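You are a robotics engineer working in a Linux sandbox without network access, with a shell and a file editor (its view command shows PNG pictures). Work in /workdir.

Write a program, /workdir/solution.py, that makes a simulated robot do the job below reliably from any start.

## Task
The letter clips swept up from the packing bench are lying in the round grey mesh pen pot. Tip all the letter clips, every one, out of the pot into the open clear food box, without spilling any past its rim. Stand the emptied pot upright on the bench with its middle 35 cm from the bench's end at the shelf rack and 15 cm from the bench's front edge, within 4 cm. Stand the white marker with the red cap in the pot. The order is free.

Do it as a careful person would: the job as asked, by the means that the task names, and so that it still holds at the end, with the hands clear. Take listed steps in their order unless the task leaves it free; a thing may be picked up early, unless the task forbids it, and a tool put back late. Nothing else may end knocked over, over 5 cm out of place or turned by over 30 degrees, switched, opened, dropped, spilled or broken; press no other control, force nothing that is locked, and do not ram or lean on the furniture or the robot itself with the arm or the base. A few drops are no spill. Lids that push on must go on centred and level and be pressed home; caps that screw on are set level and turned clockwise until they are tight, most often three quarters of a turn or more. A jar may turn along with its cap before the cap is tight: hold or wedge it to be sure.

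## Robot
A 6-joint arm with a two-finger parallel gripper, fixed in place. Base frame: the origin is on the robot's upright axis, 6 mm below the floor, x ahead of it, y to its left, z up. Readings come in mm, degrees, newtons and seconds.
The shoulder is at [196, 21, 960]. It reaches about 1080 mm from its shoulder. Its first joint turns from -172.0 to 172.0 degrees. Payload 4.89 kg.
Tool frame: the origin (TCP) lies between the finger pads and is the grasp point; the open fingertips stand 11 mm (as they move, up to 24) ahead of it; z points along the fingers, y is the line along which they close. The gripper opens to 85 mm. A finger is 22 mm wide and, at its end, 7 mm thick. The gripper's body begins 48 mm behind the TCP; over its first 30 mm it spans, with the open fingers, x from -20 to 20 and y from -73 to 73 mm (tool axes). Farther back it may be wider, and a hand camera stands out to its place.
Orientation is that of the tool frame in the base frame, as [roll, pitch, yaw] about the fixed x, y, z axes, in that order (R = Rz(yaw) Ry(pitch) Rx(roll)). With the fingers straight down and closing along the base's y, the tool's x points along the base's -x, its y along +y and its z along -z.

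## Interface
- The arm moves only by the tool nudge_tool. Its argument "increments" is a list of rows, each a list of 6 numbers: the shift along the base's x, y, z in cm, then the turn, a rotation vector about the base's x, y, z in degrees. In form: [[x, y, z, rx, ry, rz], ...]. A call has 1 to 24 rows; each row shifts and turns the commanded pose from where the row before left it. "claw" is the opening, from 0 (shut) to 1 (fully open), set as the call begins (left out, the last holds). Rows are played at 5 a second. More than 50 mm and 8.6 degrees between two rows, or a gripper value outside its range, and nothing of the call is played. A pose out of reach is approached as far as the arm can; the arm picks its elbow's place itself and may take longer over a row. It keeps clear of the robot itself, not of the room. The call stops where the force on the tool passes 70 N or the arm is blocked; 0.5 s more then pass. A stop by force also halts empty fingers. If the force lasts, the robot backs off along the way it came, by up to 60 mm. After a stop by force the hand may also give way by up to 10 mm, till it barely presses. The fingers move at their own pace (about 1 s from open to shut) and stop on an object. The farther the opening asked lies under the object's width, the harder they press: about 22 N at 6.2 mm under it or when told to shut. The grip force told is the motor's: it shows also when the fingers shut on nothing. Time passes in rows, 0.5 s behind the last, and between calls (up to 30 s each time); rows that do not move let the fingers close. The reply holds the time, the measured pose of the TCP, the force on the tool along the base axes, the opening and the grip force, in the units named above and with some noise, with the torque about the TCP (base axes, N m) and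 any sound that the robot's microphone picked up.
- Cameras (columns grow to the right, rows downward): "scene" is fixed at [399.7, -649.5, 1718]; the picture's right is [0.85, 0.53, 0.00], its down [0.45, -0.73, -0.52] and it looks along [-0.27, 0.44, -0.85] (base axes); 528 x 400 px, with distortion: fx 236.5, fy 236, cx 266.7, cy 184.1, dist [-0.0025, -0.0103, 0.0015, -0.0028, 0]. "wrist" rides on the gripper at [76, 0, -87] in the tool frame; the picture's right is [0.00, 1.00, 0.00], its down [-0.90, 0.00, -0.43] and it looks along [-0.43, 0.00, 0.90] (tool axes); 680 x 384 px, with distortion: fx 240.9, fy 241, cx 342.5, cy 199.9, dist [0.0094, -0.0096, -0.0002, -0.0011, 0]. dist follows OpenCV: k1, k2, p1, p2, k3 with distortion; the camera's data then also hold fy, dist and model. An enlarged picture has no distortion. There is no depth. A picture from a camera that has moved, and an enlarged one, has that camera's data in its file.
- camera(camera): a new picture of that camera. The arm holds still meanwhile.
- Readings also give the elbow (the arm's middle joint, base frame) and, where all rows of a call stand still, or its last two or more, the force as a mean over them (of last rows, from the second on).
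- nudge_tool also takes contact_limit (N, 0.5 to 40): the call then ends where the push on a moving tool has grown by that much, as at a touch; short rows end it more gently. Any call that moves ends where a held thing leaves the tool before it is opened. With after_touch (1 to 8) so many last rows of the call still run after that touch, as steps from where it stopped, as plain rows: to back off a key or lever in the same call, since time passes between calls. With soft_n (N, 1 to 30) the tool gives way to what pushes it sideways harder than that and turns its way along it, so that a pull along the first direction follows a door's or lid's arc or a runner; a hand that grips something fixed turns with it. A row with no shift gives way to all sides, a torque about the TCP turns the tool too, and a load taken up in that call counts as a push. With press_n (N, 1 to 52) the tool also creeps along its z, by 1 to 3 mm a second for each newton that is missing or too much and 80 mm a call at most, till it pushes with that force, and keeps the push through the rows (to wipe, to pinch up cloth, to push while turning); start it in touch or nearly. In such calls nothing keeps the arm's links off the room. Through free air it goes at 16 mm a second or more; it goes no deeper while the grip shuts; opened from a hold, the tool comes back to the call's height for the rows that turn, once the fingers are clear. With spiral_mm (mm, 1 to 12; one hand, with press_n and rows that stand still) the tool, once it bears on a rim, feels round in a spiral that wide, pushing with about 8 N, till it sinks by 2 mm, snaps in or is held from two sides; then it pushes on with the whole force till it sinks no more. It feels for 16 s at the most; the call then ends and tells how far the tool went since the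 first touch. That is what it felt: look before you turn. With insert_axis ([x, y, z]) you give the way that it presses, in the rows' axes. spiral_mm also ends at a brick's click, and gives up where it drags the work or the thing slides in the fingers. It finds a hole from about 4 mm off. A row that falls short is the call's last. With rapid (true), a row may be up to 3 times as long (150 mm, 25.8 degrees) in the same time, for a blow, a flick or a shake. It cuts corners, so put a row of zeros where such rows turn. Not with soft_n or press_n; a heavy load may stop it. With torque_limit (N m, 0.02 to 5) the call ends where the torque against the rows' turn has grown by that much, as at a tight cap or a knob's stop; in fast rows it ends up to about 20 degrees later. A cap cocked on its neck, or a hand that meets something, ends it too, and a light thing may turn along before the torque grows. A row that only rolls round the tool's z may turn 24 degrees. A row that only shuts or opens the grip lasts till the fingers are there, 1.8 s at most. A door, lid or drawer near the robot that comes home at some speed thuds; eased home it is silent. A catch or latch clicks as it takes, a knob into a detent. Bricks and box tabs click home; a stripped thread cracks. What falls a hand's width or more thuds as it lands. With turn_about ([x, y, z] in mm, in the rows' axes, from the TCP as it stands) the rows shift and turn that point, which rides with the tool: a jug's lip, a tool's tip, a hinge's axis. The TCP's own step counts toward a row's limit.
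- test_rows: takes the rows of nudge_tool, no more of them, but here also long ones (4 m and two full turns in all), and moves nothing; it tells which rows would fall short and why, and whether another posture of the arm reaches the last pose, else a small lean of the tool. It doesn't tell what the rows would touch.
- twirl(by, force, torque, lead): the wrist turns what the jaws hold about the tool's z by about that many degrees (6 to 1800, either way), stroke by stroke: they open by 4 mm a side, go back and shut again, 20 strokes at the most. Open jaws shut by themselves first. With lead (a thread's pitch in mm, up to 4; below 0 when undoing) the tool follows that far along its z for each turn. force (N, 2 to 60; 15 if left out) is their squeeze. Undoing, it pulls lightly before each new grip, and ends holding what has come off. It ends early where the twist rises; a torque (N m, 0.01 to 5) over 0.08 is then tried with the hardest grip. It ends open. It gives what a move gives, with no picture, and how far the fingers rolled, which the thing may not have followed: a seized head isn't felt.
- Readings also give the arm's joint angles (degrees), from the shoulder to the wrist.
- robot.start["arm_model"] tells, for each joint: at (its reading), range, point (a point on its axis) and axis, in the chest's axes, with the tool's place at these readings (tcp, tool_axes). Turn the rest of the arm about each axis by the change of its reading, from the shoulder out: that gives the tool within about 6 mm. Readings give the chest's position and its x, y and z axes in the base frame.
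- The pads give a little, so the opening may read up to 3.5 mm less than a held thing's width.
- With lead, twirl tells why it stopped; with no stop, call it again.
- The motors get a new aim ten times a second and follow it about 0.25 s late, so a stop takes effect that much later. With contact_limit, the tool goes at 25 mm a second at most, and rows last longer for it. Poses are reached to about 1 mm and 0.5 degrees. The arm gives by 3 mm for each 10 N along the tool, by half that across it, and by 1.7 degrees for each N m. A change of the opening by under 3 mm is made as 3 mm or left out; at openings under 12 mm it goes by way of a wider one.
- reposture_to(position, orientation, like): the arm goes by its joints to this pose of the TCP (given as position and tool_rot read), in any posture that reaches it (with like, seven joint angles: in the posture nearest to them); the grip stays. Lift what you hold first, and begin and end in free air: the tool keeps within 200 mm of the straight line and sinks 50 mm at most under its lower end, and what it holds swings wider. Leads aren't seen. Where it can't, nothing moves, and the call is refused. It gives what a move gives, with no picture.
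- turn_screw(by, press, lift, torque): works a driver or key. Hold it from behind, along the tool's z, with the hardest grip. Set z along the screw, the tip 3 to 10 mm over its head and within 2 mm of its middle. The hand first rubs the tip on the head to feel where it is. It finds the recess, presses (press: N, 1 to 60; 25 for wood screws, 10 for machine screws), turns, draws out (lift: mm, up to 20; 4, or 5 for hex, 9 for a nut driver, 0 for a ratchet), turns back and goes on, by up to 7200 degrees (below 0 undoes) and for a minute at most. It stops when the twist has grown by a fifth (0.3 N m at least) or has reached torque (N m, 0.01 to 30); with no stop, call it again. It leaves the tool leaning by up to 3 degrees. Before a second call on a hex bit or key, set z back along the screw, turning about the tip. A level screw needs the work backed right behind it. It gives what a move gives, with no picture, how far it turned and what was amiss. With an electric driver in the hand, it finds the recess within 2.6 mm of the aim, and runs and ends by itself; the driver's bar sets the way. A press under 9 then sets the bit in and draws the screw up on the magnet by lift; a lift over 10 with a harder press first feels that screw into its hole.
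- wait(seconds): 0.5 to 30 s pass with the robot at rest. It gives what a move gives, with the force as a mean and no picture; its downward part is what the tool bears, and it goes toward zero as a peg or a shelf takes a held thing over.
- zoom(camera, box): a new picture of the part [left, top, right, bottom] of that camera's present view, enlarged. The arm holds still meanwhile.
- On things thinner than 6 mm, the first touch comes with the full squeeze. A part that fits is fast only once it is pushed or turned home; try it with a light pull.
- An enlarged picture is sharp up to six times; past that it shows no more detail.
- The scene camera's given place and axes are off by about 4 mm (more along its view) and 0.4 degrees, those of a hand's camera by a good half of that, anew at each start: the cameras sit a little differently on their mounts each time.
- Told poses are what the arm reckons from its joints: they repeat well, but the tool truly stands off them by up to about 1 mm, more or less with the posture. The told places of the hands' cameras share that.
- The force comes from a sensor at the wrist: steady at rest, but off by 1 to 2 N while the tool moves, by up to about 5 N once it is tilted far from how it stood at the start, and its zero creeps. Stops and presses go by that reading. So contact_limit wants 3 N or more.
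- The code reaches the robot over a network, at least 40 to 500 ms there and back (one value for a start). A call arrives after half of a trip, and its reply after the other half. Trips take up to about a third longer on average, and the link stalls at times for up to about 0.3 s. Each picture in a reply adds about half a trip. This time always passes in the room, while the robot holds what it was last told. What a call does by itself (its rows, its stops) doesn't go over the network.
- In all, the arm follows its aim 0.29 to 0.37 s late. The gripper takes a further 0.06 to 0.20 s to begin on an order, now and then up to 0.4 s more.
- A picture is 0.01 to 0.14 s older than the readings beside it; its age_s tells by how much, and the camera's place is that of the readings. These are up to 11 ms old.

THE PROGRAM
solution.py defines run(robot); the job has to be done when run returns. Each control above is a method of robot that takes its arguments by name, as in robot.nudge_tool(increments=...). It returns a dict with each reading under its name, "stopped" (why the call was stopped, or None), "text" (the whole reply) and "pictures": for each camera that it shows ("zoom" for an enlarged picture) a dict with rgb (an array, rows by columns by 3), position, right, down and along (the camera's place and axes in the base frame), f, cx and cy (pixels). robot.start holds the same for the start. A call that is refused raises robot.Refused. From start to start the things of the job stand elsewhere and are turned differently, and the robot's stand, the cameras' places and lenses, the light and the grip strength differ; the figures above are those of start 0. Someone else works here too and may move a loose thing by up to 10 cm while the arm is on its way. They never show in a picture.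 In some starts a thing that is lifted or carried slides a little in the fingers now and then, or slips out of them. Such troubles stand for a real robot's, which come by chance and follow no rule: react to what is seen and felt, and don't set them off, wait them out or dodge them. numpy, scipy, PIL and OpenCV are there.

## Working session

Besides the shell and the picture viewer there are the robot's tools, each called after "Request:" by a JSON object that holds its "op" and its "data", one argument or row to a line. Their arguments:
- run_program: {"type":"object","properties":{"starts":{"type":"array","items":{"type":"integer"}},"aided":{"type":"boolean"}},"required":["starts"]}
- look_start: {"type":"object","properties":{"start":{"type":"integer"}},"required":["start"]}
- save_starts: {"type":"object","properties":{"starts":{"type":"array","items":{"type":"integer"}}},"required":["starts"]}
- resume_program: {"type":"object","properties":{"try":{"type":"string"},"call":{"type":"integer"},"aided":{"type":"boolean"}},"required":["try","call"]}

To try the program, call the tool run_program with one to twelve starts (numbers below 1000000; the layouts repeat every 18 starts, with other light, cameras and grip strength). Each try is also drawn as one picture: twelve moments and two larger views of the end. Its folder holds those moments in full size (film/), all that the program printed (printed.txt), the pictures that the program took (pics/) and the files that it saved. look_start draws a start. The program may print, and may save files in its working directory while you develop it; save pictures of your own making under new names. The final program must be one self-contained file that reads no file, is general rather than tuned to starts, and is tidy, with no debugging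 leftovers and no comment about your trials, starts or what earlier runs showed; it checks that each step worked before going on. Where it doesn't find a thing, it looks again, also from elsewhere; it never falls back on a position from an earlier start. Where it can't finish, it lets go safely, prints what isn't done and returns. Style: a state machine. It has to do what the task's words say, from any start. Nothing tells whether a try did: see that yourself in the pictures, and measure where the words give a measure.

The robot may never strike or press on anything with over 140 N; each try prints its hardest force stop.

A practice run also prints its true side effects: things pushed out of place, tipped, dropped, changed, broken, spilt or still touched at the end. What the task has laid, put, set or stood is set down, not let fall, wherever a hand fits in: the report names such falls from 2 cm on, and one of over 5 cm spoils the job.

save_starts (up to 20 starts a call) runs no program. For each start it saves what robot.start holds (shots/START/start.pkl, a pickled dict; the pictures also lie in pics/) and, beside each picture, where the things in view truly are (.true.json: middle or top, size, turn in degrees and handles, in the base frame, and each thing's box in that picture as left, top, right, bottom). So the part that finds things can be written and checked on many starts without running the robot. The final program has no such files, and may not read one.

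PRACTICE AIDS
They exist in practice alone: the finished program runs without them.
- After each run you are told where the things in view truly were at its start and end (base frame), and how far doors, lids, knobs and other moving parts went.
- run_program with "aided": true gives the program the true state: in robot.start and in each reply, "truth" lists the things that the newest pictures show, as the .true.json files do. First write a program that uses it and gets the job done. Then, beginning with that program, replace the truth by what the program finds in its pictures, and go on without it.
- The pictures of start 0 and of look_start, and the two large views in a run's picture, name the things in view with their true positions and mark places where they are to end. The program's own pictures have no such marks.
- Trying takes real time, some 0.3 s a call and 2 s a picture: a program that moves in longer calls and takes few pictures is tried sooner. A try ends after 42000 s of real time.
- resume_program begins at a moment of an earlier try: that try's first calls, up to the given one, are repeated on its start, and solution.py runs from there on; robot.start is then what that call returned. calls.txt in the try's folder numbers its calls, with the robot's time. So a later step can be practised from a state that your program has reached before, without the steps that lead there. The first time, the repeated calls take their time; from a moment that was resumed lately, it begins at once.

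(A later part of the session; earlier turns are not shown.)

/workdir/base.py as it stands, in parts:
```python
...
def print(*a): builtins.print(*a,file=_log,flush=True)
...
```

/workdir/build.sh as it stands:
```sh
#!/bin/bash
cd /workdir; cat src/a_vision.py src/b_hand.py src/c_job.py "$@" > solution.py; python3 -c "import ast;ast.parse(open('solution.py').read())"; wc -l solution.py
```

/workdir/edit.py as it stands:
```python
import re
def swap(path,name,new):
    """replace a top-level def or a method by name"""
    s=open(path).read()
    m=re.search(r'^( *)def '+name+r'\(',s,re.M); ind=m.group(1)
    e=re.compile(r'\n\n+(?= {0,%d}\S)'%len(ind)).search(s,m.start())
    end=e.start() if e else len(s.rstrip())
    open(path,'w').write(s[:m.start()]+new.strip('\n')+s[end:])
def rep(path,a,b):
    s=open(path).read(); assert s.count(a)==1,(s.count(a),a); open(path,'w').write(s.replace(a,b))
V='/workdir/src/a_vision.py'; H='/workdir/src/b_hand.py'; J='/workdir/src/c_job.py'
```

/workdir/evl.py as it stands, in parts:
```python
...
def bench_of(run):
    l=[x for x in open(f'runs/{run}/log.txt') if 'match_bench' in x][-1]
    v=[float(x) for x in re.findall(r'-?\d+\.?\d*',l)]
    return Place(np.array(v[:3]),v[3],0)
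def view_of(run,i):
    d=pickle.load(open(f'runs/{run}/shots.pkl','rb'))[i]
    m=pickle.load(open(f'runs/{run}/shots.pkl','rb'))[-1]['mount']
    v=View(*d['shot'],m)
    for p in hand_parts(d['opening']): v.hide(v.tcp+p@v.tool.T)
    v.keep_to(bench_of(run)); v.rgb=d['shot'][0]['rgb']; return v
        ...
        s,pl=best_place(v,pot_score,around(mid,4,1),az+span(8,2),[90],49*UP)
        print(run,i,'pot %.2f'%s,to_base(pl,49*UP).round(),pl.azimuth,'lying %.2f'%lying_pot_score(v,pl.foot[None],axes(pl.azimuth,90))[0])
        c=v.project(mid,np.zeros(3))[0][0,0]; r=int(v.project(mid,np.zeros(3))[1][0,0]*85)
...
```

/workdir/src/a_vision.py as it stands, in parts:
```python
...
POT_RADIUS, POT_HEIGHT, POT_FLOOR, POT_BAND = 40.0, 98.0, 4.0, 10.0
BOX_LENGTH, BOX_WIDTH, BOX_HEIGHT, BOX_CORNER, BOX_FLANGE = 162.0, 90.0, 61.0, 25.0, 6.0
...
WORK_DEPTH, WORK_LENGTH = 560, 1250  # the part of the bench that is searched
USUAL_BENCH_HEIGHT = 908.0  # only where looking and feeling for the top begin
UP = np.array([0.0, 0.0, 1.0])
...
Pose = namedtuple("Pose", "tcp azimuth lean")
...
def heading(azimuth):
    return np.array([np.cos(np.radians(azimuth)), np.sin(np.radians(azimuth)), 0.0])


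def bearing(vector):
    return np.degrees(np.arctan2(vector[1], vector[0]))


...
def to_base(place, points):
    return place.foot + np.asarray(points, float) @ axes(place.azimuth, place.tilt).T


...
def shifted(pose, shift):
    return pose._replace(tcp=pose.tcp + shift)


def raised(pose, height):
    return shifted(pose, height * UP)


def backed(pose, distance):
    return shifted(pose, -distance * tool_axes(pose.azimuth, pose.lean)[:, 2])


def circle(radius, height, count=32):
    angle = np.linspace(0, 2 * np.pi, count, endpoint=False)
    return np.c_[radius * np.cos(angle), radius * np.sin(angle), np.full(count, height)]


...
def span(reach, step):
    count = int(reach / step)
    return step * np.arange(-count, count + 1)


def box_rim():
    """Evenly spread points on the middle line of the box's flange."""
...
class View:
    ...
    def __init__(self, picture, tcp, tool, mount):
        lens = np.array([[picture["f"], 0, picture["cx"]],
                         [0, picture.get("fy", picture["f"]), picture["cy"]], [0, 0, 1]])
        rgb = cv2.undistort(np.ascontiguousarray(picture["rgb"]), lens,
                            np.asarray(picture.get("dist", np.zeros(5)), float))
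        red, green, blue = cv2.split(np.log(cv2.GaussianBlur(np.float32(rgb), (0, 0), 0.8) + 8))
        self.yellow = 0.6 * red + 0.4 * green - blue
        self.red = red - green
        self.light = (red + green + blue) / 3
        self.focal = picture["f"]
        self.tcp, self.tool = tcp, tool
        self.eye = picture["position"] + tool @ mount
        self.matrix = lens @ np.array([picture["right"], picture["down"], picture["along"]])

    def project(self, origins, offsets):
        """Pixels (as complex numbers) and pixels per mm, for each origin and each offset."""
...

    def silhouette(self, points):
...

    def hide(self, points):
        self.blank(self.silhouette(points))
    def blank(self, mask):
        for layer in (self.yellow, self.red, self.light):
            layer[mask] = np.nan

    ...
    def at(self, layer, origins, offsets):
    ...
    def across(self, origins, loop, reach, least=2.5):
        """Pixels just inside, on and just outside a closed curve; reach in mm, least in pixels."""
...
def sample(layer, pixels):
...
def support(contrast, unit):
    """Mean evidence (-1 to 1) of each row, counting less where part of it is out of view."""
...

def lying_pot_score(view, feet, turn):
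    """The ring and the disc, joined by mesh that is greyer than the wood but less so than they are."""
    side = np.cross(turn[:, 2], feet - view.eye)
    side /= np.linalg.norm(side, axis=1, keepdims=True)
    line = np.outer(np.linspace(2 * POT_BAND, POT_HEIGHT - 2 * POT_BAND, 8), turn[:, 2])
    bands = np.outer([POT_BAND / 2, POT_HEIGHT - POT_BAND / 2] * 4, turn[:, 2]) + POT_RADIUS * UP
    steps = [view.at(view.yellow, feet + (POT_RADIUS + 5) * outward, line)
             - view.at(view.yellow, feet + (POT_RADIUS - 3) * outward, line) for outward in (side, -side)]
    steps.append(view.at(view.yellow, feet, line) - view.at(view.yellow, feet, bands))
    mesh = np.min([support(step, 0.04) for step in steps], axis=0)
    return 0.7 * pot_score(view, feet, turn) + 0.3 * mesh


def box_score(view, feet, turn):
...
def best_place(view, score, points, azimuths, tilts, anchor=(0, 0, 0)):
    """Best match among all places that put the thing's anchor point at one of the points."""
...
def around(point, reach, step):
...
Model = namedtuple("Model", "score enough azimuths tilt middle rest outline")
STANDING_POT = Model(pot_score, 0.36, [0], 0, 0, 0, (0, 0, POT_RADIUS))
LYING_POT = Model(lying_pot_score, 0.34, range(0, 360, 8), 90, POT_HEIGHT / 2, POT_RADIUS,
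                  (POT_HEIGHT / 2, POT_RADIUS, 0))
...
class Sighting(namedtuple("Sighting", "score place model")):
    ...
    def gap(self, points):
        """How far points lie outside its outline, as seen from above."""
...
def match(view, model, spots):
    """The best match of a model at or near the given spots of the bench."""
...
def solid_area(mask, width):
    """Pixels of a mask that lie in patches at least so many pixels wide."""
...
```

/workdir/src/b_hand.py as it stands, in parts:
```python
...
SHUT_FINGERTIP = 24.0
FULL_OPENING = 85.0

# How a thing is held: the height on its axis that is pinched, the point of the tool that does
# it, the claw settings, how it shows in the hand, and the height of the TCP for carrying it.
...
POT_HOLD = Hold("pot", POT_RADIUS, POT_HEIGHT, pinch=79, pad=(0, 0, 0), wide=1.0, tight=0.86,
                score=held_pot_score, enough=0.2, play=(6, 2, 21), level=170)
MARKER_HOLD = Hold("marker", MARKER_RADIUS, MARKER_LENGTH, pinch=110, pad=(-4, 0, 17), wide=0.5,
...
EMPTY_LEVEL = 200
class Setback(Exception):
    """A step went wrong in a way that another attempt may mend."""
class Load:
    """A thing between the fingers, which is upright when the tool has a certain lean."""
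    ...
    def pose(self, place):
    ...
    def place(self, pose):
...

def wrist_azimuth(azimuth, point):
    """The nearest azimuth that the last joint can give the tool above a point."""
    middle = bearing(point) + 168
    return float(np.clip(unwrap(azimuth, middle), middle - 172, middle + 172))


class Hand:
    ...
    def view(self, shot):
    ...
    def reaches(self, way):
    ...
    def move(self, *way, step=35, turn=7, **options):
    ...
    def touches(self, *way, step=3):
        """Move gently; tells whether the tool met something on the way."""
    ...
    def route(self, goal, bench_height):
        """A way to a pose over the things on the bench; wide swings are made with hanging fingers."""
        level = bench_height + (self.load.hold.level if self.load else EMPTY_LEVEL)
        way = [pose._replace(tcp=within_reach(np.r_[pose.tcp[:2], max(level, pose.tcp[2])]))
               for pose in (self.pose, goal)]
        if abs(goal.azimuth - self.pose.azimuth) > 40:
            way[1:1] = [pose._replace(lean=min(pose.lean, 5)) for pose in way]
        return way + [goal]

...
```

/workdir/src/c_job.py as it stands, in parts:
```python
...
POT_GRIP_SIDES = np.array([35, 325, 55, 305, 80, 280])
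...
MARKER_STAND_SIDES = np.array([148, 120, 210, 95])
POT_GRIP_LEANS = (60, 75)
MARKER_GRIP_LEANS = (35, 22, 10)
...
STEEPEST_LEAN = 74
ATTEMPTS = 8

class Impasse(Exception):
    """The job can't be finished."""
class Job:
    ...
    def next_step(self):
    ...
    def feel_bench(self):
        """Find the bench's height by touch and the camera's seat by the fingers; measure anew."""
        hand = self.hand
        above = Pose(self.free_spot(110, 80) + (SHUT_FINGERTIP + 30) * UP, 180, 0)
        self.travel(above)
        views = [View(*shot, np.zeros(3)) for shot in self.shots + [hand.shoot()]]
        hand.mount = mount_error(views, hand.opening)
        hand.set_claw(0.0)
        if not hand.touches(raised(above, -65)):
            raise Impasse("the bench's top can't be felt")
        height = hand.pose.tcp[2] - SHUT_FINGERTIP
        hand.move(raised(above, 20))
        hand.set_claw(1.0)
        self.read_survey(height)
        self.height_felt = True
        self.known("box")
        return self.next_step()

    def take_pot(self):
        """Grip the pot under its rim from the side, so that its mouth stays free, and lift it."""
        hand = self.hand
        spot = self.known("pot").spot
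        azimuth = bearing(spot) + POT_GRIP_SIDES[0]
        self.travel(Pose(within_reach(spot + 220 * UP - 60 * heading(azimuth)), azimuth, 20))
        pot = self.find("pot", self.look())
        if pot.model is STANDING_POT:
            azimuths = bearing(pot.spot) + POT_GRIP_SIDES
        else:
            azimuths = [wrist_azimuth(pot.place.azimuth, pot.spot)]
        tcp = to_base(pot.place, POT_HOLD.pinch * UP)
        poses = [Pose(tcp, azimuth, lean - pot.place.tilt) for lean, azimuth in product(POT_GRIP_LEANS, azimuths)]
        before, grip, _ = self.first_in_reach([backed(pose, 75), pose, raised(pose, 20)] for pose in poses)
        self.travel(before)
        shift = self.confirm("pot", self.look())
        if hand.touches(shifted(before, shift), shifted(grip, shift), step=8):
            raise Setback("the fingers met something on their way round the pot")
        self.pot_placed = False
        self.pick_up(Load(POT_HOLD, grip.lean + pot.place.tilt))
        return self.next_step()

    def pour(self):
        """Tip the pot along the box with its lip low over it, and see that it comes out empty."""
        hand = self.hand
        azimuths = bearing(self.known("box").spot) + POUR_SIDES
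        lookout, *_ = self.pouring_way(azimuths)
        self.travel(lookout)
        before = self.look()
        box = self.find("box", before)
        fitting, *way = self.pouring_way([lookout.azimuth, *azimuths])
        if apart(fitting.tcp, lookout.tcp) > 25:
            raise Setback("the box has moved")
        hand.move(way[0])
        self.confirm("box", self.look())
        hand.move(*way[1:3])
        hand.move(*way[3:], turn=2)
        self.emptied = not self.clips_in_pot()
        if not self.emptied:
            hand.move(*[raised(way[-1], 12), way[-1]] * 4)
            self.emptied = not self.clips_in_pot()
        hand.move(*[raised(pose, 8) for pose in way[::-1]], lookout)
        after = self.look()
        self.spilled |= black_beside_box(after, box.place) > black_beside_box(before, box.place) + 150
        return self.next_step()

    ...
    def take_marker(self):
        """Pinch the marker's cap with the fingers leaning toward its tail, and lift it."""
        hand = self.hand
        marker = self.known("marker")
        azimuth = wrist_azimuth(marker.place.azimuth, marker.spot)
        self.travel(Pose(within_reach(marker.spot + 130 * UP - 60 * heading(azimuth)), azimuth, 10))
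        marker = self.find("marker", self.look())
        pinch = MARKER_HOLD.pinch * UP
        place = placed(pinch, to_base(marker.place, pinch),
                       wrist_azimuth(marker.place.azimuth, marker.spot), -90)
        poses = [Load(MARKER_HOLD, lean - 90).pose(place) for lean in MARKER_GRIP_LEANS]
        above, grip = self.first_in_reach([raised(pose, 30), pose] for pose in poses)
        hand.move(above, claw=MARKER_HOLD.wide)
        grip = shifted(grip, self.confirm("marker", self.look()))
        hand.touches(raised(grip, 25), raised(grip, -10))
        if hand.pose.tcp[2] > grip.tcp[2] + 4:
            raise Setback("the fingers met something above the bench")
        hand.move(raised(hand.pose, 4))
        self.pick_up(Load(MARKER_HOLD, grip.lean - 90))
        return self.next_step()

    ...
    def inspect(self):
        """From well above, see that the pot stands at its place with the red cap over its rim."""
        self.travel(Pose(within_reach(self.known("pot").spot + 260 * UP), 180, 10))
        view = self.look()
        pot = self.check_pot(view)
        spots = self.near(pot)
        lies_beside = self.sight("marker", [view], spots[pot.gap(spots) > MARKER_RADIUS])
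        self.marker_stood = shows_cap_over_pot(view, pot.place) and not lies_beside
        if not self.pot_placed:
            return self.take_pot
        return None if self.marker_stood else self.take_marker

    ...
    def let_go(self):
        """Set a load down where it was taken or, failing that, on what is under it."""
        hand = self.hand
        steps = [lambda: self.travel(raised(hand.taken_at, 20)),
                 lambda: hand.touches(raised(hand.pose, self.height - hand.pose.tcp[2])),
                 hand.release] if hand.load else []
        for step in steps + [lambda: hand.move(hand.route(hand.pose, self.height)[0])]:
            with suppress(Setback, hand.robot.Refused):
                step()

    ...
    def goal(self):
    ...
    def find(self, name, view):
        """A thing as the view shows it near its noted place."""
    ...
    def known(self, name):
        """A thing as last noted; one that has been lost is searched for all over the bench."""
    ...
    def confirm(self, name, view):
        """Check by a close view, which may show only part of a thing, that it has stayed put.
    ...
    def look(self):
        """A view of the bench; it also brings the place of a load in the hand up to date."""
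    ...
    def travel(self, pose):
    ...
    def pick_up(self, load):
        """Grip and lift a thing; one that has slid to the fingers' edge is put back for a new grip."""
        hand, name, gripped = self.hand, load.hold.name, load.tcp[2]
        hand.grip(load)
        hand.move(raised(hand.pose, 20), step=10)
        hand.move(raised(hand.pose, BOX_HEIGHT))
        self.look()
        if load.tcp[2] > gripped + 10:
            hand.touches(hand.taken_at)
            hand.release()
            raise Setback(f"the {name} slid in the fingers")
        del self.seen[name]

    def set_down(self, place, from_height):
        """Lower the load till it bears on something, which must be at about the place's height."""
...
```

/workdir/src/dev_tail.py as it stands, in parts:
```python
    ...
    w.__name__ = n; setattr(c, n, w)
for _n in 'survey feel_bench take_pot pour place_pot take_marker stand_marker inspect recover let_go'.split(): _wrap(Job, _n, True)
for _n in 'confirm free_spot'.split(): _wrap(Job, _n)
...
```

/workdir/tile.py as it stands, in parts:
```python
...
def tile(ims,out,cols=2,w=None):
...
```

Request:
{"op": "run_program", "data": {
  "starts": [27,29,30,31,34,36]
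}}

```text
start 27: the program ran to its end; ended at 112 s after 41 calls; force stops 0; side effects: pen pot tipped; picture: runs/020_start27/film.png
truly, at the start (base frame, mm): pen pot middle [613.0, -249.0, 952.0], turned 12.0 degrees; food box middle [625.0, -81.0, 933.0], turned 140.0 degrees; letter clip middle [613.0, -247.0, 913.0], turned 12.0 degrees; letter clip middle [613.0, -247.0, 926.0], turned 12.0 degrees; letter clip middle [613.0, -247.0, 939.0], turned 12.0 degrees; packing bench top [900.0, -194.0, 903.0], turned -83.0 degrees; marker pen middle [836.0, 81.0, 912.0], turned 7.0 degrees
truly, at the end (base frame, mm): pen pot middle [666.0, -465.0, 942.0], turned -8.0 degrees; letter clip middle [663.0, -501.0, 929.0], turned -78.0 degrees; letter clip middle [665.0, -488.0, 929.0], turned -72.0 degrees; letter clip middle [666.0, -475.0, 929.0], turned -74.0 degrees; marker pen middle [836.0, 81.0, 912.0], turned 7.0 degrees; clip tail middle [671.0, -471.0, 928.0], turned to -0.0 degrees (shut 0.0, open 22.0); clip tail middle [669.0, -484.0, 929.0], turned to -0.0 degrees (shut 0.0, open 22.0); taped box of rice middle [841.0, -332.0, 928.0], turned -80.0 degrees; lid middle [861.0, -481.0, 1019.0], turned -83.0 degrees; takeaway cup middle [859.0, -481.0, 959.0], turned -83.0 degrees; water bottle middle [873.0, -590.0, 1010.0], turned -83.0 degrees; taped box of noodles middle [970.0, -316.0, 928.0], turned -87.0 degrees; order card middle [989.0, -515.0, 903.0], turned -83.0 degrees; kitchen scale middle [889.0, -104.0, 912.0], turned -83.0 degrees
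truly, parts that move: clip tail turns from 0 (shut) to 22 (open) degrees: -0 at the start, -0 to -0 on the way, -0 at the end; top drawer slides from 0 (shut) to 475 (open) mm: 0 at the start, 0 to 0 on the way, 0 at the end; second drawer slides from 0 (shut) to 475 (open) mm: 0 at the start, 0 to 0 on the way, 0 at the end; kitchen scale tare button slides from 0 (shut) to 2 (open) mm: -0 at the start, -0 to -0 on the way, -0 at the end; clip tail turns from 0 (shut) to 22 (open) degrees: -0 at the start, -0 to -0 on the way, -0 at the end; clip tail turns from 0 (shut) to 22 (open) degrees: -0 at the start, -0 to -0 on the way, -0 at the end; clip tail turns from 0 (shut) to 22 (open) degrees: -0 at the start, -0 to -0 on the way, -0 at the end

start 29: the program ran to its end; ended at 121 s after 43 calls; force stops 0; side effects: pen pot tipped; picture: runs/020_start29/film.png
truly, at the start (base frame, mm): pen pot middle [538.0, -358.0, 963.0], turned -163.0 degrees; food box middle [743.0, -3.0, 944.0], turned -75.0 degrees; letter clip middle [538.0, -360.0, 923.0], turned -163.0 degrees; letter clip middle [538.0, -360.0, 936.0], turned -163.0 degrees; letter clip middle [538.0, -360.0, 949.0], turned -163.0 degrees; packing bench top [874.0, -295.0, 914.0], turned -91.0 degrees; marker pen middle [847.0, -14.0, 923.0], turned -1.0 degrees
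truly, at the end (base frame, mm): pen pot middle [609.0, -445.0, 953.0], turned 123.0 degrees; food box middle [743.0, -3.0, 944.0], turned -75.0 degrees; letter clip middle [630.0, -432.0, 939.0], turned -154.0 degrees; letter clip middle [619.0, -440.0, 939.0], turned -158.0 degrees; packing bench top [874.0, -295.0, 914.0], turned -91.0 degrees; marker pen middle [847.0, -14.0, 923.0], turned -1.0 degrees; clip tail middle [617.0, -446.0, 939.0], turned to -0.0 degrees (shut 0.0, open 22.0); lid middle [798.0, -574.0, 1029.0], turned -91.0 degrees; taped box of rice middle [798.0, -424.0, 939.0], turned -88.0 degrees; takeaway cup middle [797.0, -574.0, 970.0], turned -91.0 degrees; water bottle middle [796.0, -684.0, 1020.0], turned -91.0 degrees; kitchen scale tare button middle [789.0, -259.0, 933.0], slid to -0.0 (shut 0.0, open 2.0); lid middle [796.0, -684.0, 1124.0], turned -91.0 degrees; taped box of noodles middle [928.0, -425.0, 939.0], turned -95.0 degrees; order card middle [921.0, -625.0, 914.0], turned -91.0 degrees; kitchen scale middle [875.0, -205.0, 923.0], turned -91.0 degrees
truly, parts that move: clip tail turns from 0 (shut) to 22 (open) degrees: -0 at the start, -0 to -0 on the way, -0 at the end; clip tail turns from 0 (shut) to 22 (open) degrees: -0 at the start, -0 to -0 on the way, -0 at the end; clip tail turns from 0 (shut) to 22 (open) degrees: -0 at the start, -0 to -0 on the way, -0 at the end; clip tail turns from 0 (shut) to 22 (open) degrees: -0 at the start, -0 to -0 on the way, -0 at the end; top drawer slides from 0 (shut) to 475 (open) mm: 0 at the start, 0 to 0 on the way, 0 at the end; second drawer slides from 0 (shut) to 475 (open) mm: 0 at the start, 0 to 0 on the way, 0 at the end; kitchen scale tare button slides from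 0 (shut) to 2 (open) mm: -0 at the start, -0 to -0 on the way, -0 at the end; clip tail turns from 0 (shut) to 22 (open) degrees: -0 at the start, -0 to -0 on the way, -0 at the end

start 30: the program ran to its end; ended at 117 s after 43 calls; force stops 0; side effects: pen pot tipped; picture: runs/020_start30/film.png
truly, at the start (base frame, mm): pen pot middle [663.0, -373.0, 964.0], turned 89.0 degrees; food box middle [578.0, 19.0, 946.0], turned -177.0 degrees; letter clip middle [661.0, -373.0, 925.0], turned 89.0 degrees; letter clip middle [661.0, -373.0, 938.0], turned 89.0 degrees; letter clip middle [662.0, -373.0, 951.0], turned 89.0 degrees; packing bench top [901.0, -323.0, 916.0], turned -93.0 degrees; marker pen middle [886.0, -41.0, 924.0], turned -3.0 degrees
truly, at the end (base frame, mm): pen pot middle [657.0, -497.0, 955.0], turned -43.0 degrees; food box middle [578.0, 19.0, 946.0], turned -177.0 degrees; letter clip middle [683.0, -469.0, 944.0], turned -43.0 degrees; letter clip middle [674.0, -478.0, 944.0], turned -43.0 degrees; letter clip middle [665.0, -487.0, 944.0], turned -43.0 degrees; packing bench top [901.0, -323.0, 916.0], turned -93.0 degrees; marker pen middle [886.0, -41.0, 924.0], turned -3.0 degrees; clip tail middle [661.0, -491.0, 940.0], turned to -0.0 degrees (shut 0.0, open 22.0); lid middle [812.0, -598.0, 1031.0], turned -93.0 degrees; takeaway cup middle [811.0, -598.0, 972.0], turned -93.0 degrees; taped box of rice middle [819.0, -449.0, 941.0], turned -90.0 degrees; water bottle middle [805.0, -708.0, 1022.0], turned -93.0 degrees; kitchen scale tare button middle [817.0, -283.0, 935.0], slid to -0.0 (shut 0.0, open 2.0); order card middle [933.0, -655.0, 916.0], turned -93.0 degrees; taped box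 of noodles middle [948.0, -456.0, 941.0], turned -97.0 degrees; kitchen scale middle [905.0, -233.0, 924.0], turned -93.0 degrees
truly, parts that move: clip tail turns from 0 (shut) to 22 (open) degrees: -0 at the start, -0 to -0 on the way, -0 at the end; top drawer slides from 0 (shut) to 475 (open) mm: 0 at the start, 0 to 0 on the way, 0 at the end; second drawer slides from 0 (shut) to 475 (open) mm: 0 at the start, 0 to 0 on the way, 0 at the end; third drawer slides from 0 (shut) to 475 (open) mm: 0 at the start, 0 to 0 on the way, 0 at the end; kitchen scale tare button slides from 0 (shut) to 2 (open) mm: -0 at the start, -0 to -0 on the way, -0 at the end; clip tail turns from 0 (shut) to 22 (open) degrees: -0 at the start, -0 to -0 on the way, -0 at the end; clip tail turns from 0 (shut) to 22 (open) degrees: -0 at the start, -0 to -0 on the way, -0 at the end; clip tail turns from 0 (shut) to 22 (open) degrees: -0 at the start, -0 to -0 on the way, -0 at the end

start 31: the program ran to its end; ended at 111 s after 42 calls; force stops 0; side effects: pen pot tipped; picture: runs/020_start31/film.png
truly, at the start (base frame, mm): pen pot middle [679.0, -460.0, 960.0], turned 36.0 degrees; food box middle [653.0, -66.0, 941.0], turned 166.0 degrees; letter clip middle [678.0, -459.0, 921.0], turned 36.0 degrees; letter clip middle [678.0, -459.0, 934.0], turned 36.0 degrees; letter clip middle [678.0, -459.0, 947.0], turned 36.0 degrees; packing bench top [921.0, -285.0, 911.0], turned -87.0 degrees; marker pen middle [875.0, -6.0, 920.0], turned 3.0 degrees
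truly, at the end (base frame, mm): pen pot middle [688.0, -468.0, 951.0], turned 177.0 degrees; food box middle [653.0, -66.0, 941.0], turned 166.0 degrees; letter clip middle [679.0, -504.0, 939.0], turned -166.0 degrees; letter clip middle [680.0, -491.0, 939.0], turned -166.0 degrees; letter clip middle [681.0, -478.0, 939.0], turned -166.0 degrees; packing bench top [921.0, -285.0, 911.0], turned -87.0 degrees; clip tail middle [684.0, -473.0, 937.0], turned to -0.0 degrees (shut 0.0, open 22.0); clip tail middle [684.0, -486.0, 937.0], turned to -0.0 degrees (shut 0.0, open 22.0); clip tail middle [683.0, -499.0, 937.0], turned to -0.0 degrees (shut 0.0, open 22.0); taped box of rice middle [854.0, -419.0, 936.0], turned -84.0 degrees; lid middle [865.0, -569.0, 1027.0], turned -87.0 degrees; takeaway cup middle [863.0, -569.0, 967.0], turned -87.0 degrees; taped box of noodles middle [984.0, -411.0, 936.0], turned -91.0 degrees; kitchen scale middle [916.0, -195.0, 920.0], turned -87.0 degrees; water bottle middle [870.0, -678.0, 1018.0], turned -87.0 degrees; order card middle [991.0, -611.0, 911.0], turned -87.0 degrees
truly, parts that move: clip tail turns from 0 (shut) to 22 (open) degrees: -0 at the start, -0 to -0 on the way, -0 at the end; top drawer slides from 0 (shut) to 475 (open) mm: 0 at the start, 0 to 0 on the way, 0 at the end; second drawer slides from 0 (shut) to 475 (open) mm: 0 at the start, 0 to 0 on the way, 0 at the end; kitchen scale tare button slides from 0 (shut) to 2 (open) mm: -0 at the start, -0 to -0 on the way, -0 at the end; clip tail turns from 0 (shut) to 22 (open) degrees: -0 at the start, -0 to -0 on the way, -0 at the end; clip tail turns from 0 (shut) to 22 (open) degrees: -0 at the start, -0 to -0 on the way, -0 at the end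; clip tail turns from 0 (shut) to 22 (open) degrees: -0 at the start, -0 to -0 on the way, -0 at the end

start 34: the program ran to its end; ended at 154 s after 55 calls; force stops 0; side effects: pen pot tipped; picture: runs/020_start34/film.png
truly, at the start (base frame, mm): pen pot middle [612.0, -334.0, 952.0], turned 4.0 degrees; food box middle [692.0, -26.0, 933.0], turned 63.0 degrees; letter clip middle [612.0, -332.0, 913.0], turned 4.0 degrees; letter clip middle [612.0, -332.0, 925.0], turned 4.0 degrees; letter clip middle [612.0, -332.0, 938.0], turned 4.0 degrees; packing bench top [841.0, -340.0, 903.0], turned -95.0 degrees; marker pen middle [834.0, -58.0, 912.0], turned -5.0 degrees
truly, at the end (base frame, mm): pen pot middle [584.0, -481.0, 942.0], turned -9.0 degrees; food box middle [692.0, -26.0, 933.0], turned 63.0 degrees; letter clip middle [580.0, -518.0, 929.0], turned -74.0 degrees; letter clip middle [582.0, -505.0, 929.0], turned -64.0 degrees; letter clip middle [584.0, -492.0, 929.0], turned -80.0 degrees; packing bench top [841.0, -340.0, 903.0], turned -95.0 degrees; clip tail middle [589.0, -488.0, 928.0], turned to -0.0 degrees (shut 0.0, open 22.0); clip tail middle [587.0, -501.0, 929.0], turned to -0.0 degrees (shut 0.0, open 22.0); taped box of rice middle [756.0, -463.0, 928.0], turned -92.0 degrees; lid middle [745.0, -613.0, 1019.0], turned -95.0 degrees; takeaway cup middle [744.0, -613.0, 959.0], turned -95.0 degrees; taped box of noodles middle [886.0, -474.0, 928.0], turned -99.0 degrees; kitchen scale middle [849.0, -250.0, 912.0], turned -95.0 degrees; water bottle middle [735.0, -722.0, 1009.0], turned -95.0 degrees; lid middle [735.0, -722.0, 1113.0], turned -95.0 degrees; order card middle [865.0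, -673.0, 903.0], turned -95.0 degrees
truly, parts that move: clip tail turns from 0 (shut) to 22 (open) degrees: -0 at the start, -0 to -0 on the way, -0 at the end; top drawer slides from 0 (shut) to 475 (open) mm: 0 at the start, 0 to 0 on the way, 0 at the end; second drawer slides from 0 (shut) to 475 (open) mm: 0 at the start, 0 to 0 on the way, 0 at the end; kitchen scale tare button slides from 0 (shut) to 2 (open) mm: -0 at the start, -0 to -0 on the way, -0 at the end; clip tail turns from 0 (shut) to 22 (open) degrees: -0 at the start, -0 to -0 on the way, -0 at the end; clip tail turns from 0 (shut) to 22 (open) degrees: -0 at the start, -0 to -0 on the way, -0 at the end; clip tail turns from 0 (shut) to 22 (open) degrees: -0 at the start, -0 to -0 on the way, -0 at the end
the pot slid in the fingers

start 36: the program ran to its end; ended at 105 s after 43 calls; force stops 0; side effects: pen pot tipped; picture: runs/020_start36/film.png
truly, at the start (base frame, mm): pen pot middle [529.0, -483.0, 952.0], turned 94.0 degrees; food box middle [630.0, -1.0, 933.0], turned -27.0 degrees; letter clip middle [527.0, -483.0, 913.0], turned 94.0 degrees; letter clip middle [527.0, -483.0, 926.0], turned 94.0 degrees; letter clip middle [527.0, -483.0, 938.0], turned 94.0 degrees; packing bench top [845.0, -325.0, 903.0], turned -93.0 degrees; marker pen middle [828.0, -43.0, 912.0], turned -3.0 degrees; clip tail middle [531.0, -483.0, 944.0], turned to -0.0 degrees (shut 0.0, open 22.0)
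truly, at the end (base frame, mm): pen pot middle [571.0, -549.0, 942.0], turned -1.0 degrees; food box middle [630.0, -1.0, 933.0], turned -27.0 degrees; letter clip middle [572.0, -514.0, 932.0], turned 0.0 degrees; letter clip middle [571.0, -528.0, 932.0], turned 0.0 degrees; letter clip middle [571.0, -541.0, 932.0], turned 0.0 degrees; packing bench top [845.0, -325.0, 903.0], turned -93.0 degrees; marker pen middle [828.0, -43.0, 912.0], turned -3.0 degrees; clip tail middle [571.0, -546.0, 927.0], turned to -0.0 degrees (shut 0.0, open 22.0); clip tail middle [572.0, -532.0, 927.0], turned to -0.0 degrees (shut 0.0, open 22.0); clip tail middle [572.0, -519.0, 927.0], turned to -0.0 degrees (shut 0.0, open 22.0); lid middle [759.0, -601.0, 1019.0], turned -93.0 degrees; takeaway cup middle [758.0, -601.0, 959.0], turned -93.0 degrees; taped box of rice middle [764.0, -451.0, 928.0], turned -90.0 degrees; order card middle [880.0, -657.0, 903.0], turned -93.0 degrees; taped box of noodles middle [894.0, -457.0, 928.0], turned -97.0 degrees; kitchen scale tare button middle [761.0, -286.0, 922.0], slid to -0.0 (shut 0.0, open 2.0)
truly, parts that move: clip tail turns from 0 (shut) to 22 (open) degrees: -0 at the start, -0 to -0 on the way, -0 at the end; top drawer slides from 0 (shut) to 475 (open) mm: 0 at the start, 0 to 0 on the way, 0 at the end; second drawer slides from 0 (shut) to 475 (open) mm: 0 at the start, 0 to 0 on the way, 0 at the end; kitchen scale tare button slides from 0 (shut) to 2 (open) mm: -0 at the start, -0 to -0 on the way, -0 at the end; clip tail turns from 0 (shut) to 22 (open) degrees: -0 at the start, -0 to -0 on the way, -0 at the end; clip tail turns from 0 (shut) to 22 (open) degrees: -0 at the start, -0 to -0 on the way, -0 at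 the end; clip tail turns from 0 (shut) to 22 (open) degrees: -0 at the start, -0 to -0 on the way, -0 at the end
a pose was out of reach
a pose was out of reach
a pose was out of reach
a pose was out of reach
a pose was out of reach
a pose was out of reach
a pose was out of reach
```

```bash
cd /workdir && grep LAID runs/020*/log.txt | cut -c1-140; grep -E '^  t' runs/020_start36/log.txt | tail -14 | cut -c1-150
```

```text
runs/020_start27/log.txt:LAID 7 670.2923826165159 -468.1826904812542 903.0 82.44622749147214
runs/020_start29/log.txt:LAID 7 607.2762904036879 -443.4223911935508 913.7 212.82971028825122
runs/020_start30/log.txt:LAID 7 656.7799435796885 -495.85403550545715 915.4 226.78301811050008
runs/020_start31/log.txt:LAID 7 686.4167937534011 -468.57054493313353 911.2 87.30365393935286
runs/020_start34/log.txt:LAID 10 585.0545740191134 -484.3302369054322 903.0 80.7777790273866
runs/020_start36/log.txt:LAID 7 568.1511966345682 -543.0386971450831 902.2 268.4671088028281
  t70.4 [ 528.5 -482.5 1061.6] -8 60 w 78.0 F [2.2, 0.2, 1.2]  
  t77.6 [ 543.3 -515.9 1071.8] 96 -6 w 78.0 F [0.2, 1.0, -1.7]  
  t83.4 [ 567.8 -568.2 1071.8] 261 -23 w 78.0 F [0.0, -0.3, -1.6]  
  t85.1 [ 568.7 -571.  1006.5] 269 -23 w 77.2 F [0.4, -1.0, -2.1]  
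  t89.8 [ 567.3 -570.7  954.4] 269 -23 w 77.2 F [-0.3, -0.9, -1.2] stopped in row 20: the force on the tool changed by as much as was asked; the comma
  t92.0 [ 567.3 -570.8  954.4] 269 -23 w 85.2 F [-0.2, -0.9, -0.2]  
  t93.9 [ 566.8 -594.9 1009.4] 269 -23 w 85.2 F [0.0, -0.3, 0.3]  
  t95.3 [ 563.  -590.7 1039.7] 269 -23 w 85.2 F [-0.1, -1.3, -0.1]  
  t96.8 [ 561.1 -588.1 1049.8] 268 -23 w 85.2 F [0.7, -1.0, -0.6]  
  t98.3 [ 559.6 -586.6 1056.9] 268 -23 w 85.2 F [-0.1, -1.0, -1.1]  
  t99.8 [ 559.  -585.5 1060.7] 268 -23 w 85.2 F [-0.1, -0.5, -0.6]  
  t101.3 [ 558.3 -584.6 1064.2] 268 -22 w 85.2 F [-0.1, -0.7, -0.5]  
  t102.8 [ 557.8 -583.5 1068. ] 268 -22 w 85.2 F [0.6, -0.3, -1.2]  
  t104.3 [ 557.2 -582.7 1072.2] 268 -22 w 85.2 F [-0.1, -0.6, -0.6]  
```

```bash
cd /workdir && python3 - <<'EOF'
from edit import *
swap(H,'within_reach','''
def within_reach(pose):
    """A pose drawn in toward the robot's axis where the arm would not get that far out."""
    outward = heading(bearing(pose.tcp))
    farthest = max(pose.tcp @ outward, backed(pose, WRIST_BEHIND_TCP).tcp @ outward)
    reach = 920 - 0.57 * (pose.tcp[2] - USUAL_BENCH_HEIGHT)
    return shifted(pose, min(0, reach - farthest) * outward)
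''')
rep(H,"FULL_OPENING = 85.0\n","FULL_OPENING = 85.0\nWRIST_BEHIND_TCP = 270.0\n")
rep(H,"pose._replace(tcp=within_reach(np.r_[pose.tcp[:2], max(level, pose.tcp[2])]))\n               for pose","within_reach(raised(pose, max(0, level - pose.tcp[2]))) for pose")
rep(J,"Pose(within_reach(spot + 220 * UP - 60 * heading(azimuth)), azimuth, 20)","within_reach(Pose(spot + 220 * UP - 60 * heading(azimuth), azimuth, 20))")
rep(J,"Pose(within_reach(marker.spot + 130 * UP - 60 * heading(azimuth)), azimuth, 10)","within_reach(Pose(marker.spot + 130 * UP - 60 * heading(azimuth), azimuth, 10))")
rep(J,'Pose(within_reach(self.known("pot").spot + 260 * UP), 180, 10)','within_reach(Pose(self.known("pot").spot + 260 * UP, 180, 10))')
EOF
cat > evl2.py <<'EOF'
from evl import *
CASES=[('017_start32',[7,8,10,11,12],(736,-250),-53),('017_start28',[11,12,13,16],(580,-471),-60),('015_start1',[14,15,16],(748,159),41),('014_start10',[0,1,2,4,5],(739,169),42),
('020_start27',range(7,14),(666,-465),82),('020_start29',range(7,14),(609,-445),213),('020_start30',range(7,14),(657,-497),227),('020_start31',range(7,14),(688,-468),87),('020_start34',range(10,17),(584,-481),81)]
if __name__=='__main__':
  ims=[]
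  for run,idx,xy,az in CASES[4:8]:
    b=bench_of(run)
    for i in [idx[0],idx[4],idx[5],idx[6]]:
        v=view_of(run,i)
        mid=np.r_[xy,b.foot[2]+40]
        c=v.project(mid,np.zeros(3))[0][0,0]; r=int(v.project(mid,np.zeros(3))[1][0,0]*85)
        crop=lambda a: cv2.resize(cv2.getRectSubPix(a,(2*r,2*r),(float(c.real),float(c.imag))),(160,160),interpolation=cv2.INTER_CUBIC)
        y=np.uint8(np.clip(np.nan_to_num(v.yellow,nan=-1)*400+200,0,255))
        ims.append(np.vstack([crop(np.ascontiguousarray(v.rgb[...,::-1])),crop(cv2.cvtColor(y,cv2.COLOR_GRAY2BGR))]))
  tile(ims,'pics/t.png',8)
EOF
python3 evl2.py; nproc
```

```text
2
```

View /workdir/pics/t.png

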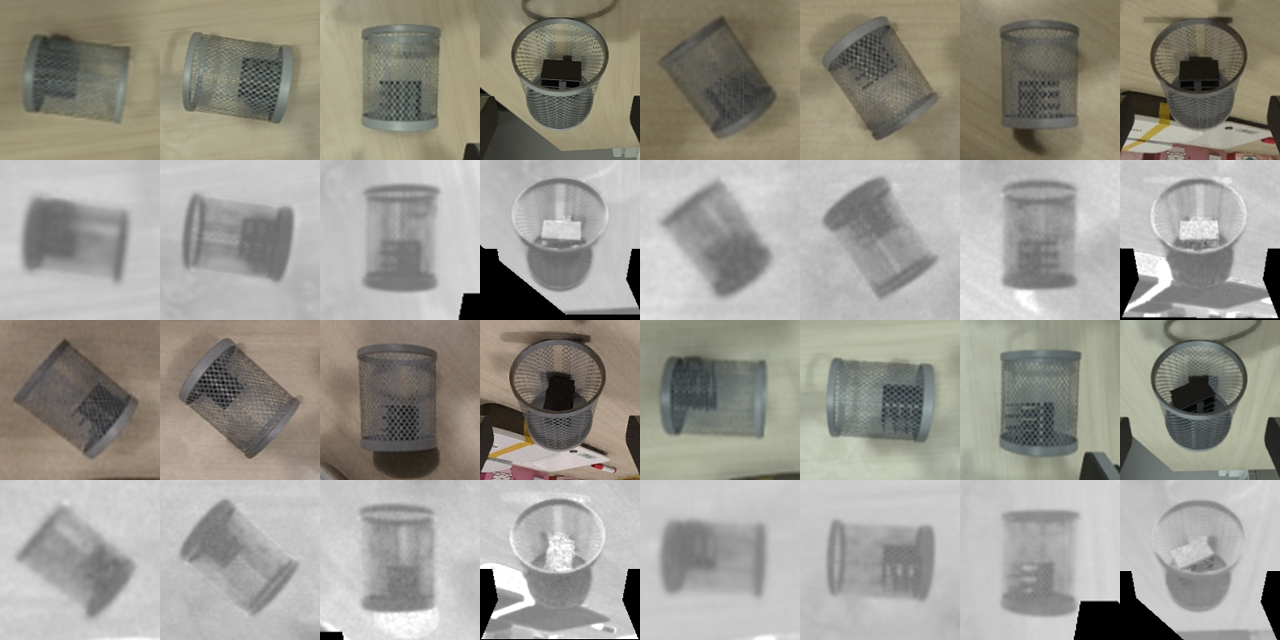

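```bash
cd /workdir && cat > evl3.py <<'EOF'
from evl2 import *
import time
def make(k,w):
  def sc(view, feet, turn):
    L=view.mix
    rim = circle(POT_RADIUS - 0.7, POT_HEIGHT - 2.5) @ turn.T
    inner, on, outer = (sample(L, p) for p in view.across(feet, rim, 4))
    ring = support(np.minimum(inner, outer) - on, 0.04) + support(outer - on, 0.04)
    floor = circle(POT_RADIUS + 0.5, 2) @ turn.T
    inner, _, outer = (sample(L, p) for p in view.across(feet, floor, 3, 2))
    ps=(ring + support(outer - inner, 0.04)) / 3
    side = np.cross(turn[:, 2], feet - view.eye)
    side /= np.linalg.norm(side, axis=1, keepdims=True)
    line = np.outer(np.linspace(POT_BAND/2, POT_HEIGHT - POT_BAND/2, 8), turn[:, 2])
    st=[]
    for o in (side,-side):
        out=view.at(view.yellow, feet + (POT_RADIUS + 5) * o, line); ins=view.at(view.yellow, feet + (POT_RADIUS - 5) * o, line)
        st.append(support(np.minimum(out-ins,0.12-np.abs(out)),0.04))
    mid=view.at(view.yellow,feet,line)
    st.append(support(0.12-np.abs(mid+0.18),0.04))
    return (1-w)*ps+w*np.min(st,axis=0)
  return sc
V=[]
for run,idx,xy,az in CASES:
    b=bench_of(run)
    for i in idx: V.append((run,i,view_of(run,i),b,np.r_[xy,b.foot[2]+40],az))
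def ev(k,w,fp=False):
    sc=make(k,w); o={}
    for run,i,v,b,mid,az in V:
        v.mix=v.yellow+k*v.light
        s,pl=best_place(v,sc,around(mid,6,1),az+span(8,2),[90],49*UP)
        f,_=best_place(v,sc,around(mid,12,2),az+180+span(12,3),[90],49*UP)
        t=f'{s*100:.0f}/{f*100:.0f}'
        if fp:
            P=to_base(b, list(product(range(10, WORK_DEPTH, 5), range(-WORK_LENGTH, -30, 5), [0])))
            P=P[np.linalg.norm((P-mid)[:,:2],axis=1)>30]
            t+=f'/{match(v,LYING_POT._replace(score=sc),P).score*100:.0f}'
        o.setdefault(run,[]).append(t)
    print('k',k,'w',w)
    for r in o: print(' ',r[4:],*o[r])
if __name__=='__main__':
    for k in (0.15,0.3): ev(k,0.35)
EOF
python3 evl3.py
```

```text
k 0.15 w 0.35
  start32 36/34 46/35 43/32 27/34 30/30
  start28 25/29 18/24 43/25 10/8
  start1 39/28 50/33 35/28
  start10 48/29 54/33 45/33 54/37 41/30
  start27 50/30 47/29 0/0 48/33 47/33 46/35 34/20
  start29 48/32 31/25 0/0 34/24 41/34 47/33 30/15
  start30 45/28 31/18 0/0 29/18 41/36 47/33 16/5
  start31 46/33 49/33 0/0 49/32 48/37 40/35 38/23
  start34 44/37 45/28 0/0 46/28 48/32 43/25 39/23
k 0.3 w 0.35
  start32 41/38 54/39 44/32 29/32 32/34
  start28 26/29 25/23 54/28 13/13
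  start1 41/29 52/34 41/30
  start10 54/28 60/33 48/32 55/39 45/32
  start27 49/31 49/30 0/0 49/34 46/33 44/34 37/22
  start29 49/34 36/25 0/0 36/24 40/32 47/35 35/19
  start30 49/28 40/22 0/0 34/18 40/35 44/33 19/7
  start31 46/34 52/35 0/0 53/33 47/38 40/35 42/26
  start34 46/40 48/29 0/0 50/29 48/32 43/27 41/25
```

```bash
cd /workdir && (python3 -c "
from evl3 import *
V[:]=[v for v in V if v[0] in ('017_start32','017_start28','014_start10','020_start29','020_start30')]
ev(0.3,0.35,True)" & python3 -c "
from evl3 import *
V[:]=[v for v in V if v[0] in ('017_start32','017_start28','014_start10','020_start29','020_start30')]
ev(0.5,0.35,True)"; wait)
```

```text
k 0.3 w 0.35
  start32 41/38/24 54/39/22 44/32/26 29/32/19 32/34/24
  start28 26/29/21 25/23/22 54/28/30 13/13/16
  start10 54/28/25 60/33/27 48/32/24 55/39/20 45/32/36
  start29 49/34/24 36/25/25 0/0/19 36/24/24 40/32/17 47/35/25 35/19/33
  start30 49/28/33 40/22/26 0/0/15 34/18/22 40/35/20 44/33/30 19/7/37
k 0.5 w 0.35
  start32 45/40/25 58/38/25 46/32/28 30/31/26 35/37/25
  start28 31/30/23 31/23/20 60/31/31 16/16/18
  start10 58/28/25 65/33/31 51/32/24 57/40/21 48/34/37
  start29 50/35/24 39/26/24 0/0/19 41/26/22 41/33/18 46/38/26 38/22/29
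  start30 52/27/34 49/28/27 0/0/16 38/17/20 39/34/21 36/35/30 19/7/36
```

```bash
cd /workdir && python3 - <<'EOF'
from edit import *
rep(V,"""        self.light = (red + green + blue) / 3
""","""        self.light = (red + green + blue) / 3
        self.woody = self.yellow + 0.4 * self.light
""")
rep(V,"for layer in (self.yellow, self.red, self.light):","for layer in (self.yellow, self.red, self.light, self.woody):")
swap(V,'pot_score','''
def ring_and_disc(view, layer, feet, turn):
    """The pot's thin rim and its solid floor, as hollows in one layer of the view."""
    rim = circle(POT_RADIUS - 0.7, POT_HEIGHT - 2.5) @ turn.T
    inner, on, outer = (sample(layer, p) for p in view.across(feet, rim, 4))
    ring = support(np.minimum(inner, outer) - on, 0.04) + support(outer - on, 0.04)
    floor = circle(POT_RADIUS + 0.5, POT_FLOOR - 1) @ turn.T
    inner, _, outer = (sample(layer, p) for p in view.across(feet, floor, 3, 2))
    return (ring + support(outer - inner, 0.04)) / 3


def standing_pot_score(view, feet, turn):
    return ring_and_disc(view, view.yellow, feet, turn)
''')
swap(V,'lying_pot_score','''
def lying_pot_score(view, feet, turn):
    """Ends that are grey or, where they mirror the wood, dark; grey mesh with bare wood beside it."""
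    side = np.cross(turn[:, 2], feet - view.eye)
    side /= np.linalg.norm(side, axis=1, keepdims=True)
    line = np.outer(np.linspace(POT_BAND / 2, POT_HEIGHT - POT_BAND / 2, 8), turn[:, 2])
    signs = [0.12 - np.abs(view.at(view.yellow, feet, line) + 0.18)]
    for outward in (side, -side):
        inner, outer = (view.at(view.yellow, feet + (POT_RADIUS + off) * outward, line) for off in (-5, 5))
        signs.append(np.minimum(outer - inner, 0.12 - np.abs(outer)))
    mesh = np.min([support(sign, 0.04) for sign in signs], axis=0)
    return 0.65 * ring_and_disc(view, view.woody, feet, turn) + 0.35 * mesh
''')
rep(V,"Model(pot_score, 0.36","Model(standing_pot_score, 0.36")
rep(V,"Model(lying_pot_score, 0.34","Model(lying_pot_score, 0.36")
swap(V,'black_beside_box','''
def black_near(view, spot, radius):
    """Pixels in black patches, such as clips make, round a spot of the bench."""
    near = view.silhouette(spot + circle(radius, 0))
    return solid_area(near & (view.light < np.nanmedian(view.light[near]) - 1.0), 7)


def black_beside_box(view, box):
    view.hide(to_base(box, np.r_[box_rim(), box_rim() * [1, 1, 0]]))
    return black_near(view, box.foot, 160)
''')
rep(J,"POT_GRIP_LEANS = (60, 75)","POT_GRIP_LEANS = (60, 75, 85)")
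rep(J,"ATTEMPTS = 8","CLIP_PIXELS = 150\nATTEMPTS = 8")
rep(J,"black_beside_box(before, box.place) + 150","black_beside_box(before, box.place) + CLIP_PIXELS")
swap(J,'take_pot','''
    def take_pot(self):
        """Grip the pot under its rim from the side, so that its mouth stays free, and lift it."""
        hand = self.hand
        pot = self.known("pot")
        azimuth = self.pot_sides(pot)[0]
        ahead, lean = (-60, 20) if pot.model is STANDING_POT else (30, -5)
        self.travel(within_reach(Pose(pot.spot + 220 * UP + ahead * heading(azimuth), azimuth, lean)))
        pot = self.find("pot", self.look())
        tcp = to_base(pot.place, POT_HOLD.pinch * UP)
        poses = [Pose(tcp, azimuth, lean - pot.place.tilt)
                 for lean, azimuth in product(POT_GRIP_LEANS, self.pot_sides(pot))]
        before, grip, _ = self.first_free([backed(pose, 75), pose, lifted(pose)] for pose in poses)
        self.travel(before)
        shift = self.confirm("pot", self.look())
        if hand.touches(shifted(before, shift), shifted(grip, shift), step=8):
            raise Setback("the fingers met something on their way round the pot")
        self.pot_placed = False
        view = self.pick_up(Load(POT_HOLD, grip.lean + pot.place.tilt))
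        if pot.model is LYING_POT and not self.emptied:
            self.spilled |= black_near(view, pot.spot + 80 * heading(grip.azimuth), 60) > CLIP_PIXELS
        return self.next_step()
''')
s=open(J).read().replace('first_in_reach','first_free'); open(J,'w').write(s)
swap(J,'first_free','''
    def first_free(self, ways):
        """The first of the ways that the arm reaches with the gripper's body clear of the box."""
        for way in ways:
            if all(map(self.clears_box, way)) and self.hand.reaches(self.hand.route(way[0], self.height) + way[1:]):
                return way
        raise Impasse("the arm can't reach where it has to go")

    def clears_box(self, pose):
        body = np.array([backed(pose, back).tcp for back in np.linspace(90, WRIST_BEHIND_TCP, 7)])
        over = body[:, 2] - self.height - BOX_HEIGHT
        return np.maximum(over, self.seen["box"].gap(body)).min() > WRIST_RADIUS

    @staticmethod
    def pot_sides(pot):
        """The tool's azimuths from which the pot can be taken."""
        if pot.model is STANDING_POT:
            return bearing(pot.spot) + POT_GRIP_SIDES
        return [wrist_azimuth(pot.place.azimuth, pot.spot)]
''')
rep(J,"        hand.move(raised(hand.pose, BOX_HEIGHT))\n        self.look()\n","        hand.move(lifted(hand.taken_at))\n        view = self.look()\n")
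rep(J,"        del self.seen[name]\n","        del self.seen[name]\n        return view\n")
rep(H,"WRIST_BEHIND_TCP = 270.0\n","WRIST_BEHIND_TCP, WRIST_RADIUS = 270.0, 46.0\n")
rep(H,"def wrist_azimuth(",'''def lifted(grip):
    """Where a thing is lifted to from its grip; a lying pot's mouth comes up on the way."""
    return within_reach(raised(grip, 80)._replace(lean=max(grip.lean, 5)))


def wrist_azimuth(''')
EOF
./build.sh src/dev_tail.py; grep -n -B1 -A1 wait runs/017_start32/calls.txt runs/017_start28/calls.txt
```

```text
1013 solution.py
runs/017_start32/calls.txt-24-24 70.4 s nudge_tool
runs/017_start32/calls.txt:25:25 73.1 s wait
runs/017_start32/calls.txt-26-26 77.8 s nudge_tool
--
runs/017_start28/calls.txt-24-24 71.6 s nudge_tool
runs/017_start28/calls.txt:25:25 74.3 s wait
runs/017_start28/calls.txt-26-26 80.0 s nudge_tool
--
runs/017_start28/calls.txt-40-40 107.2 s nudge_tool
runs/017_start28/calls.txt:41:41 110.0 s wait
runs/017_start28/calls.txt-42-42 115.6 s nudge_tool
```

```bash
cd /workdir && python3 - <<'EOF'
from edit import *
rep(H,'''def lifted(grip):
    """Where a thing is lifted to from its grip; a lying pot's mouth comes up on the way."""
    return within_reach(raised(grip, 80)._replace(lean=max(grip.lean, 5)))


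''','')
rep(H,"270.0, 46.0","270.0, 50.0")
swap(H,'route','''
    def aloft(self, pose, bench_height):
        """A pose raised till the fingers and their load pass over the things on the bench."""
        level = bench_height + (self.load.hold.level if self.load else EMPTY_LEVEL)
        return within_reach(raised(pose, max(0, level - pose.tcp[2])))

    def route(self, goal, bench_height):
        """A way up, across and down to a pose; wide swings are made with hanging fingers."""
        way = [self.aloft(pose, bench_height) for pose in (self.pose, goal)]
        if abs(goal.azimuth - self.pose.azimuth) > 40:
            way[1:1] = [pose._replace(lean=min(pose.lean, 5)) for pose in way]
        return way + [goal]
''')
rep(J,"pose, lifted(pose)] for","pose, raised(pose, 20)] for")
rep(J,"hand.move(lifted(hand.taken_at))","hand.move(hand.aloft(hand.pose._replace(lean=max(hand.pose.lean, 5)), self.height))")
rep(J,"hand.route(hand.pose, self.height)[0]","hand.aloft(hand.pose, self.height)")
rep(J,"np.linspace(90, WRIST_BEHIND_TCP, 7)","np.linspace(110, WRIST_BEHIND_TCP, 6)")
rep(J,'''        self.height_felt = True
        self.known("box")
''','''        self.height_felt = True
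''')
rep(J,'''        pot = self.known("pot")
        azimuth = self''','''        self.known("box")
        pot = self.known("pot")
        azimuth = self''')
EOF
./build.sh src/dev_tail.py
```

```text
1012 solution.py
```

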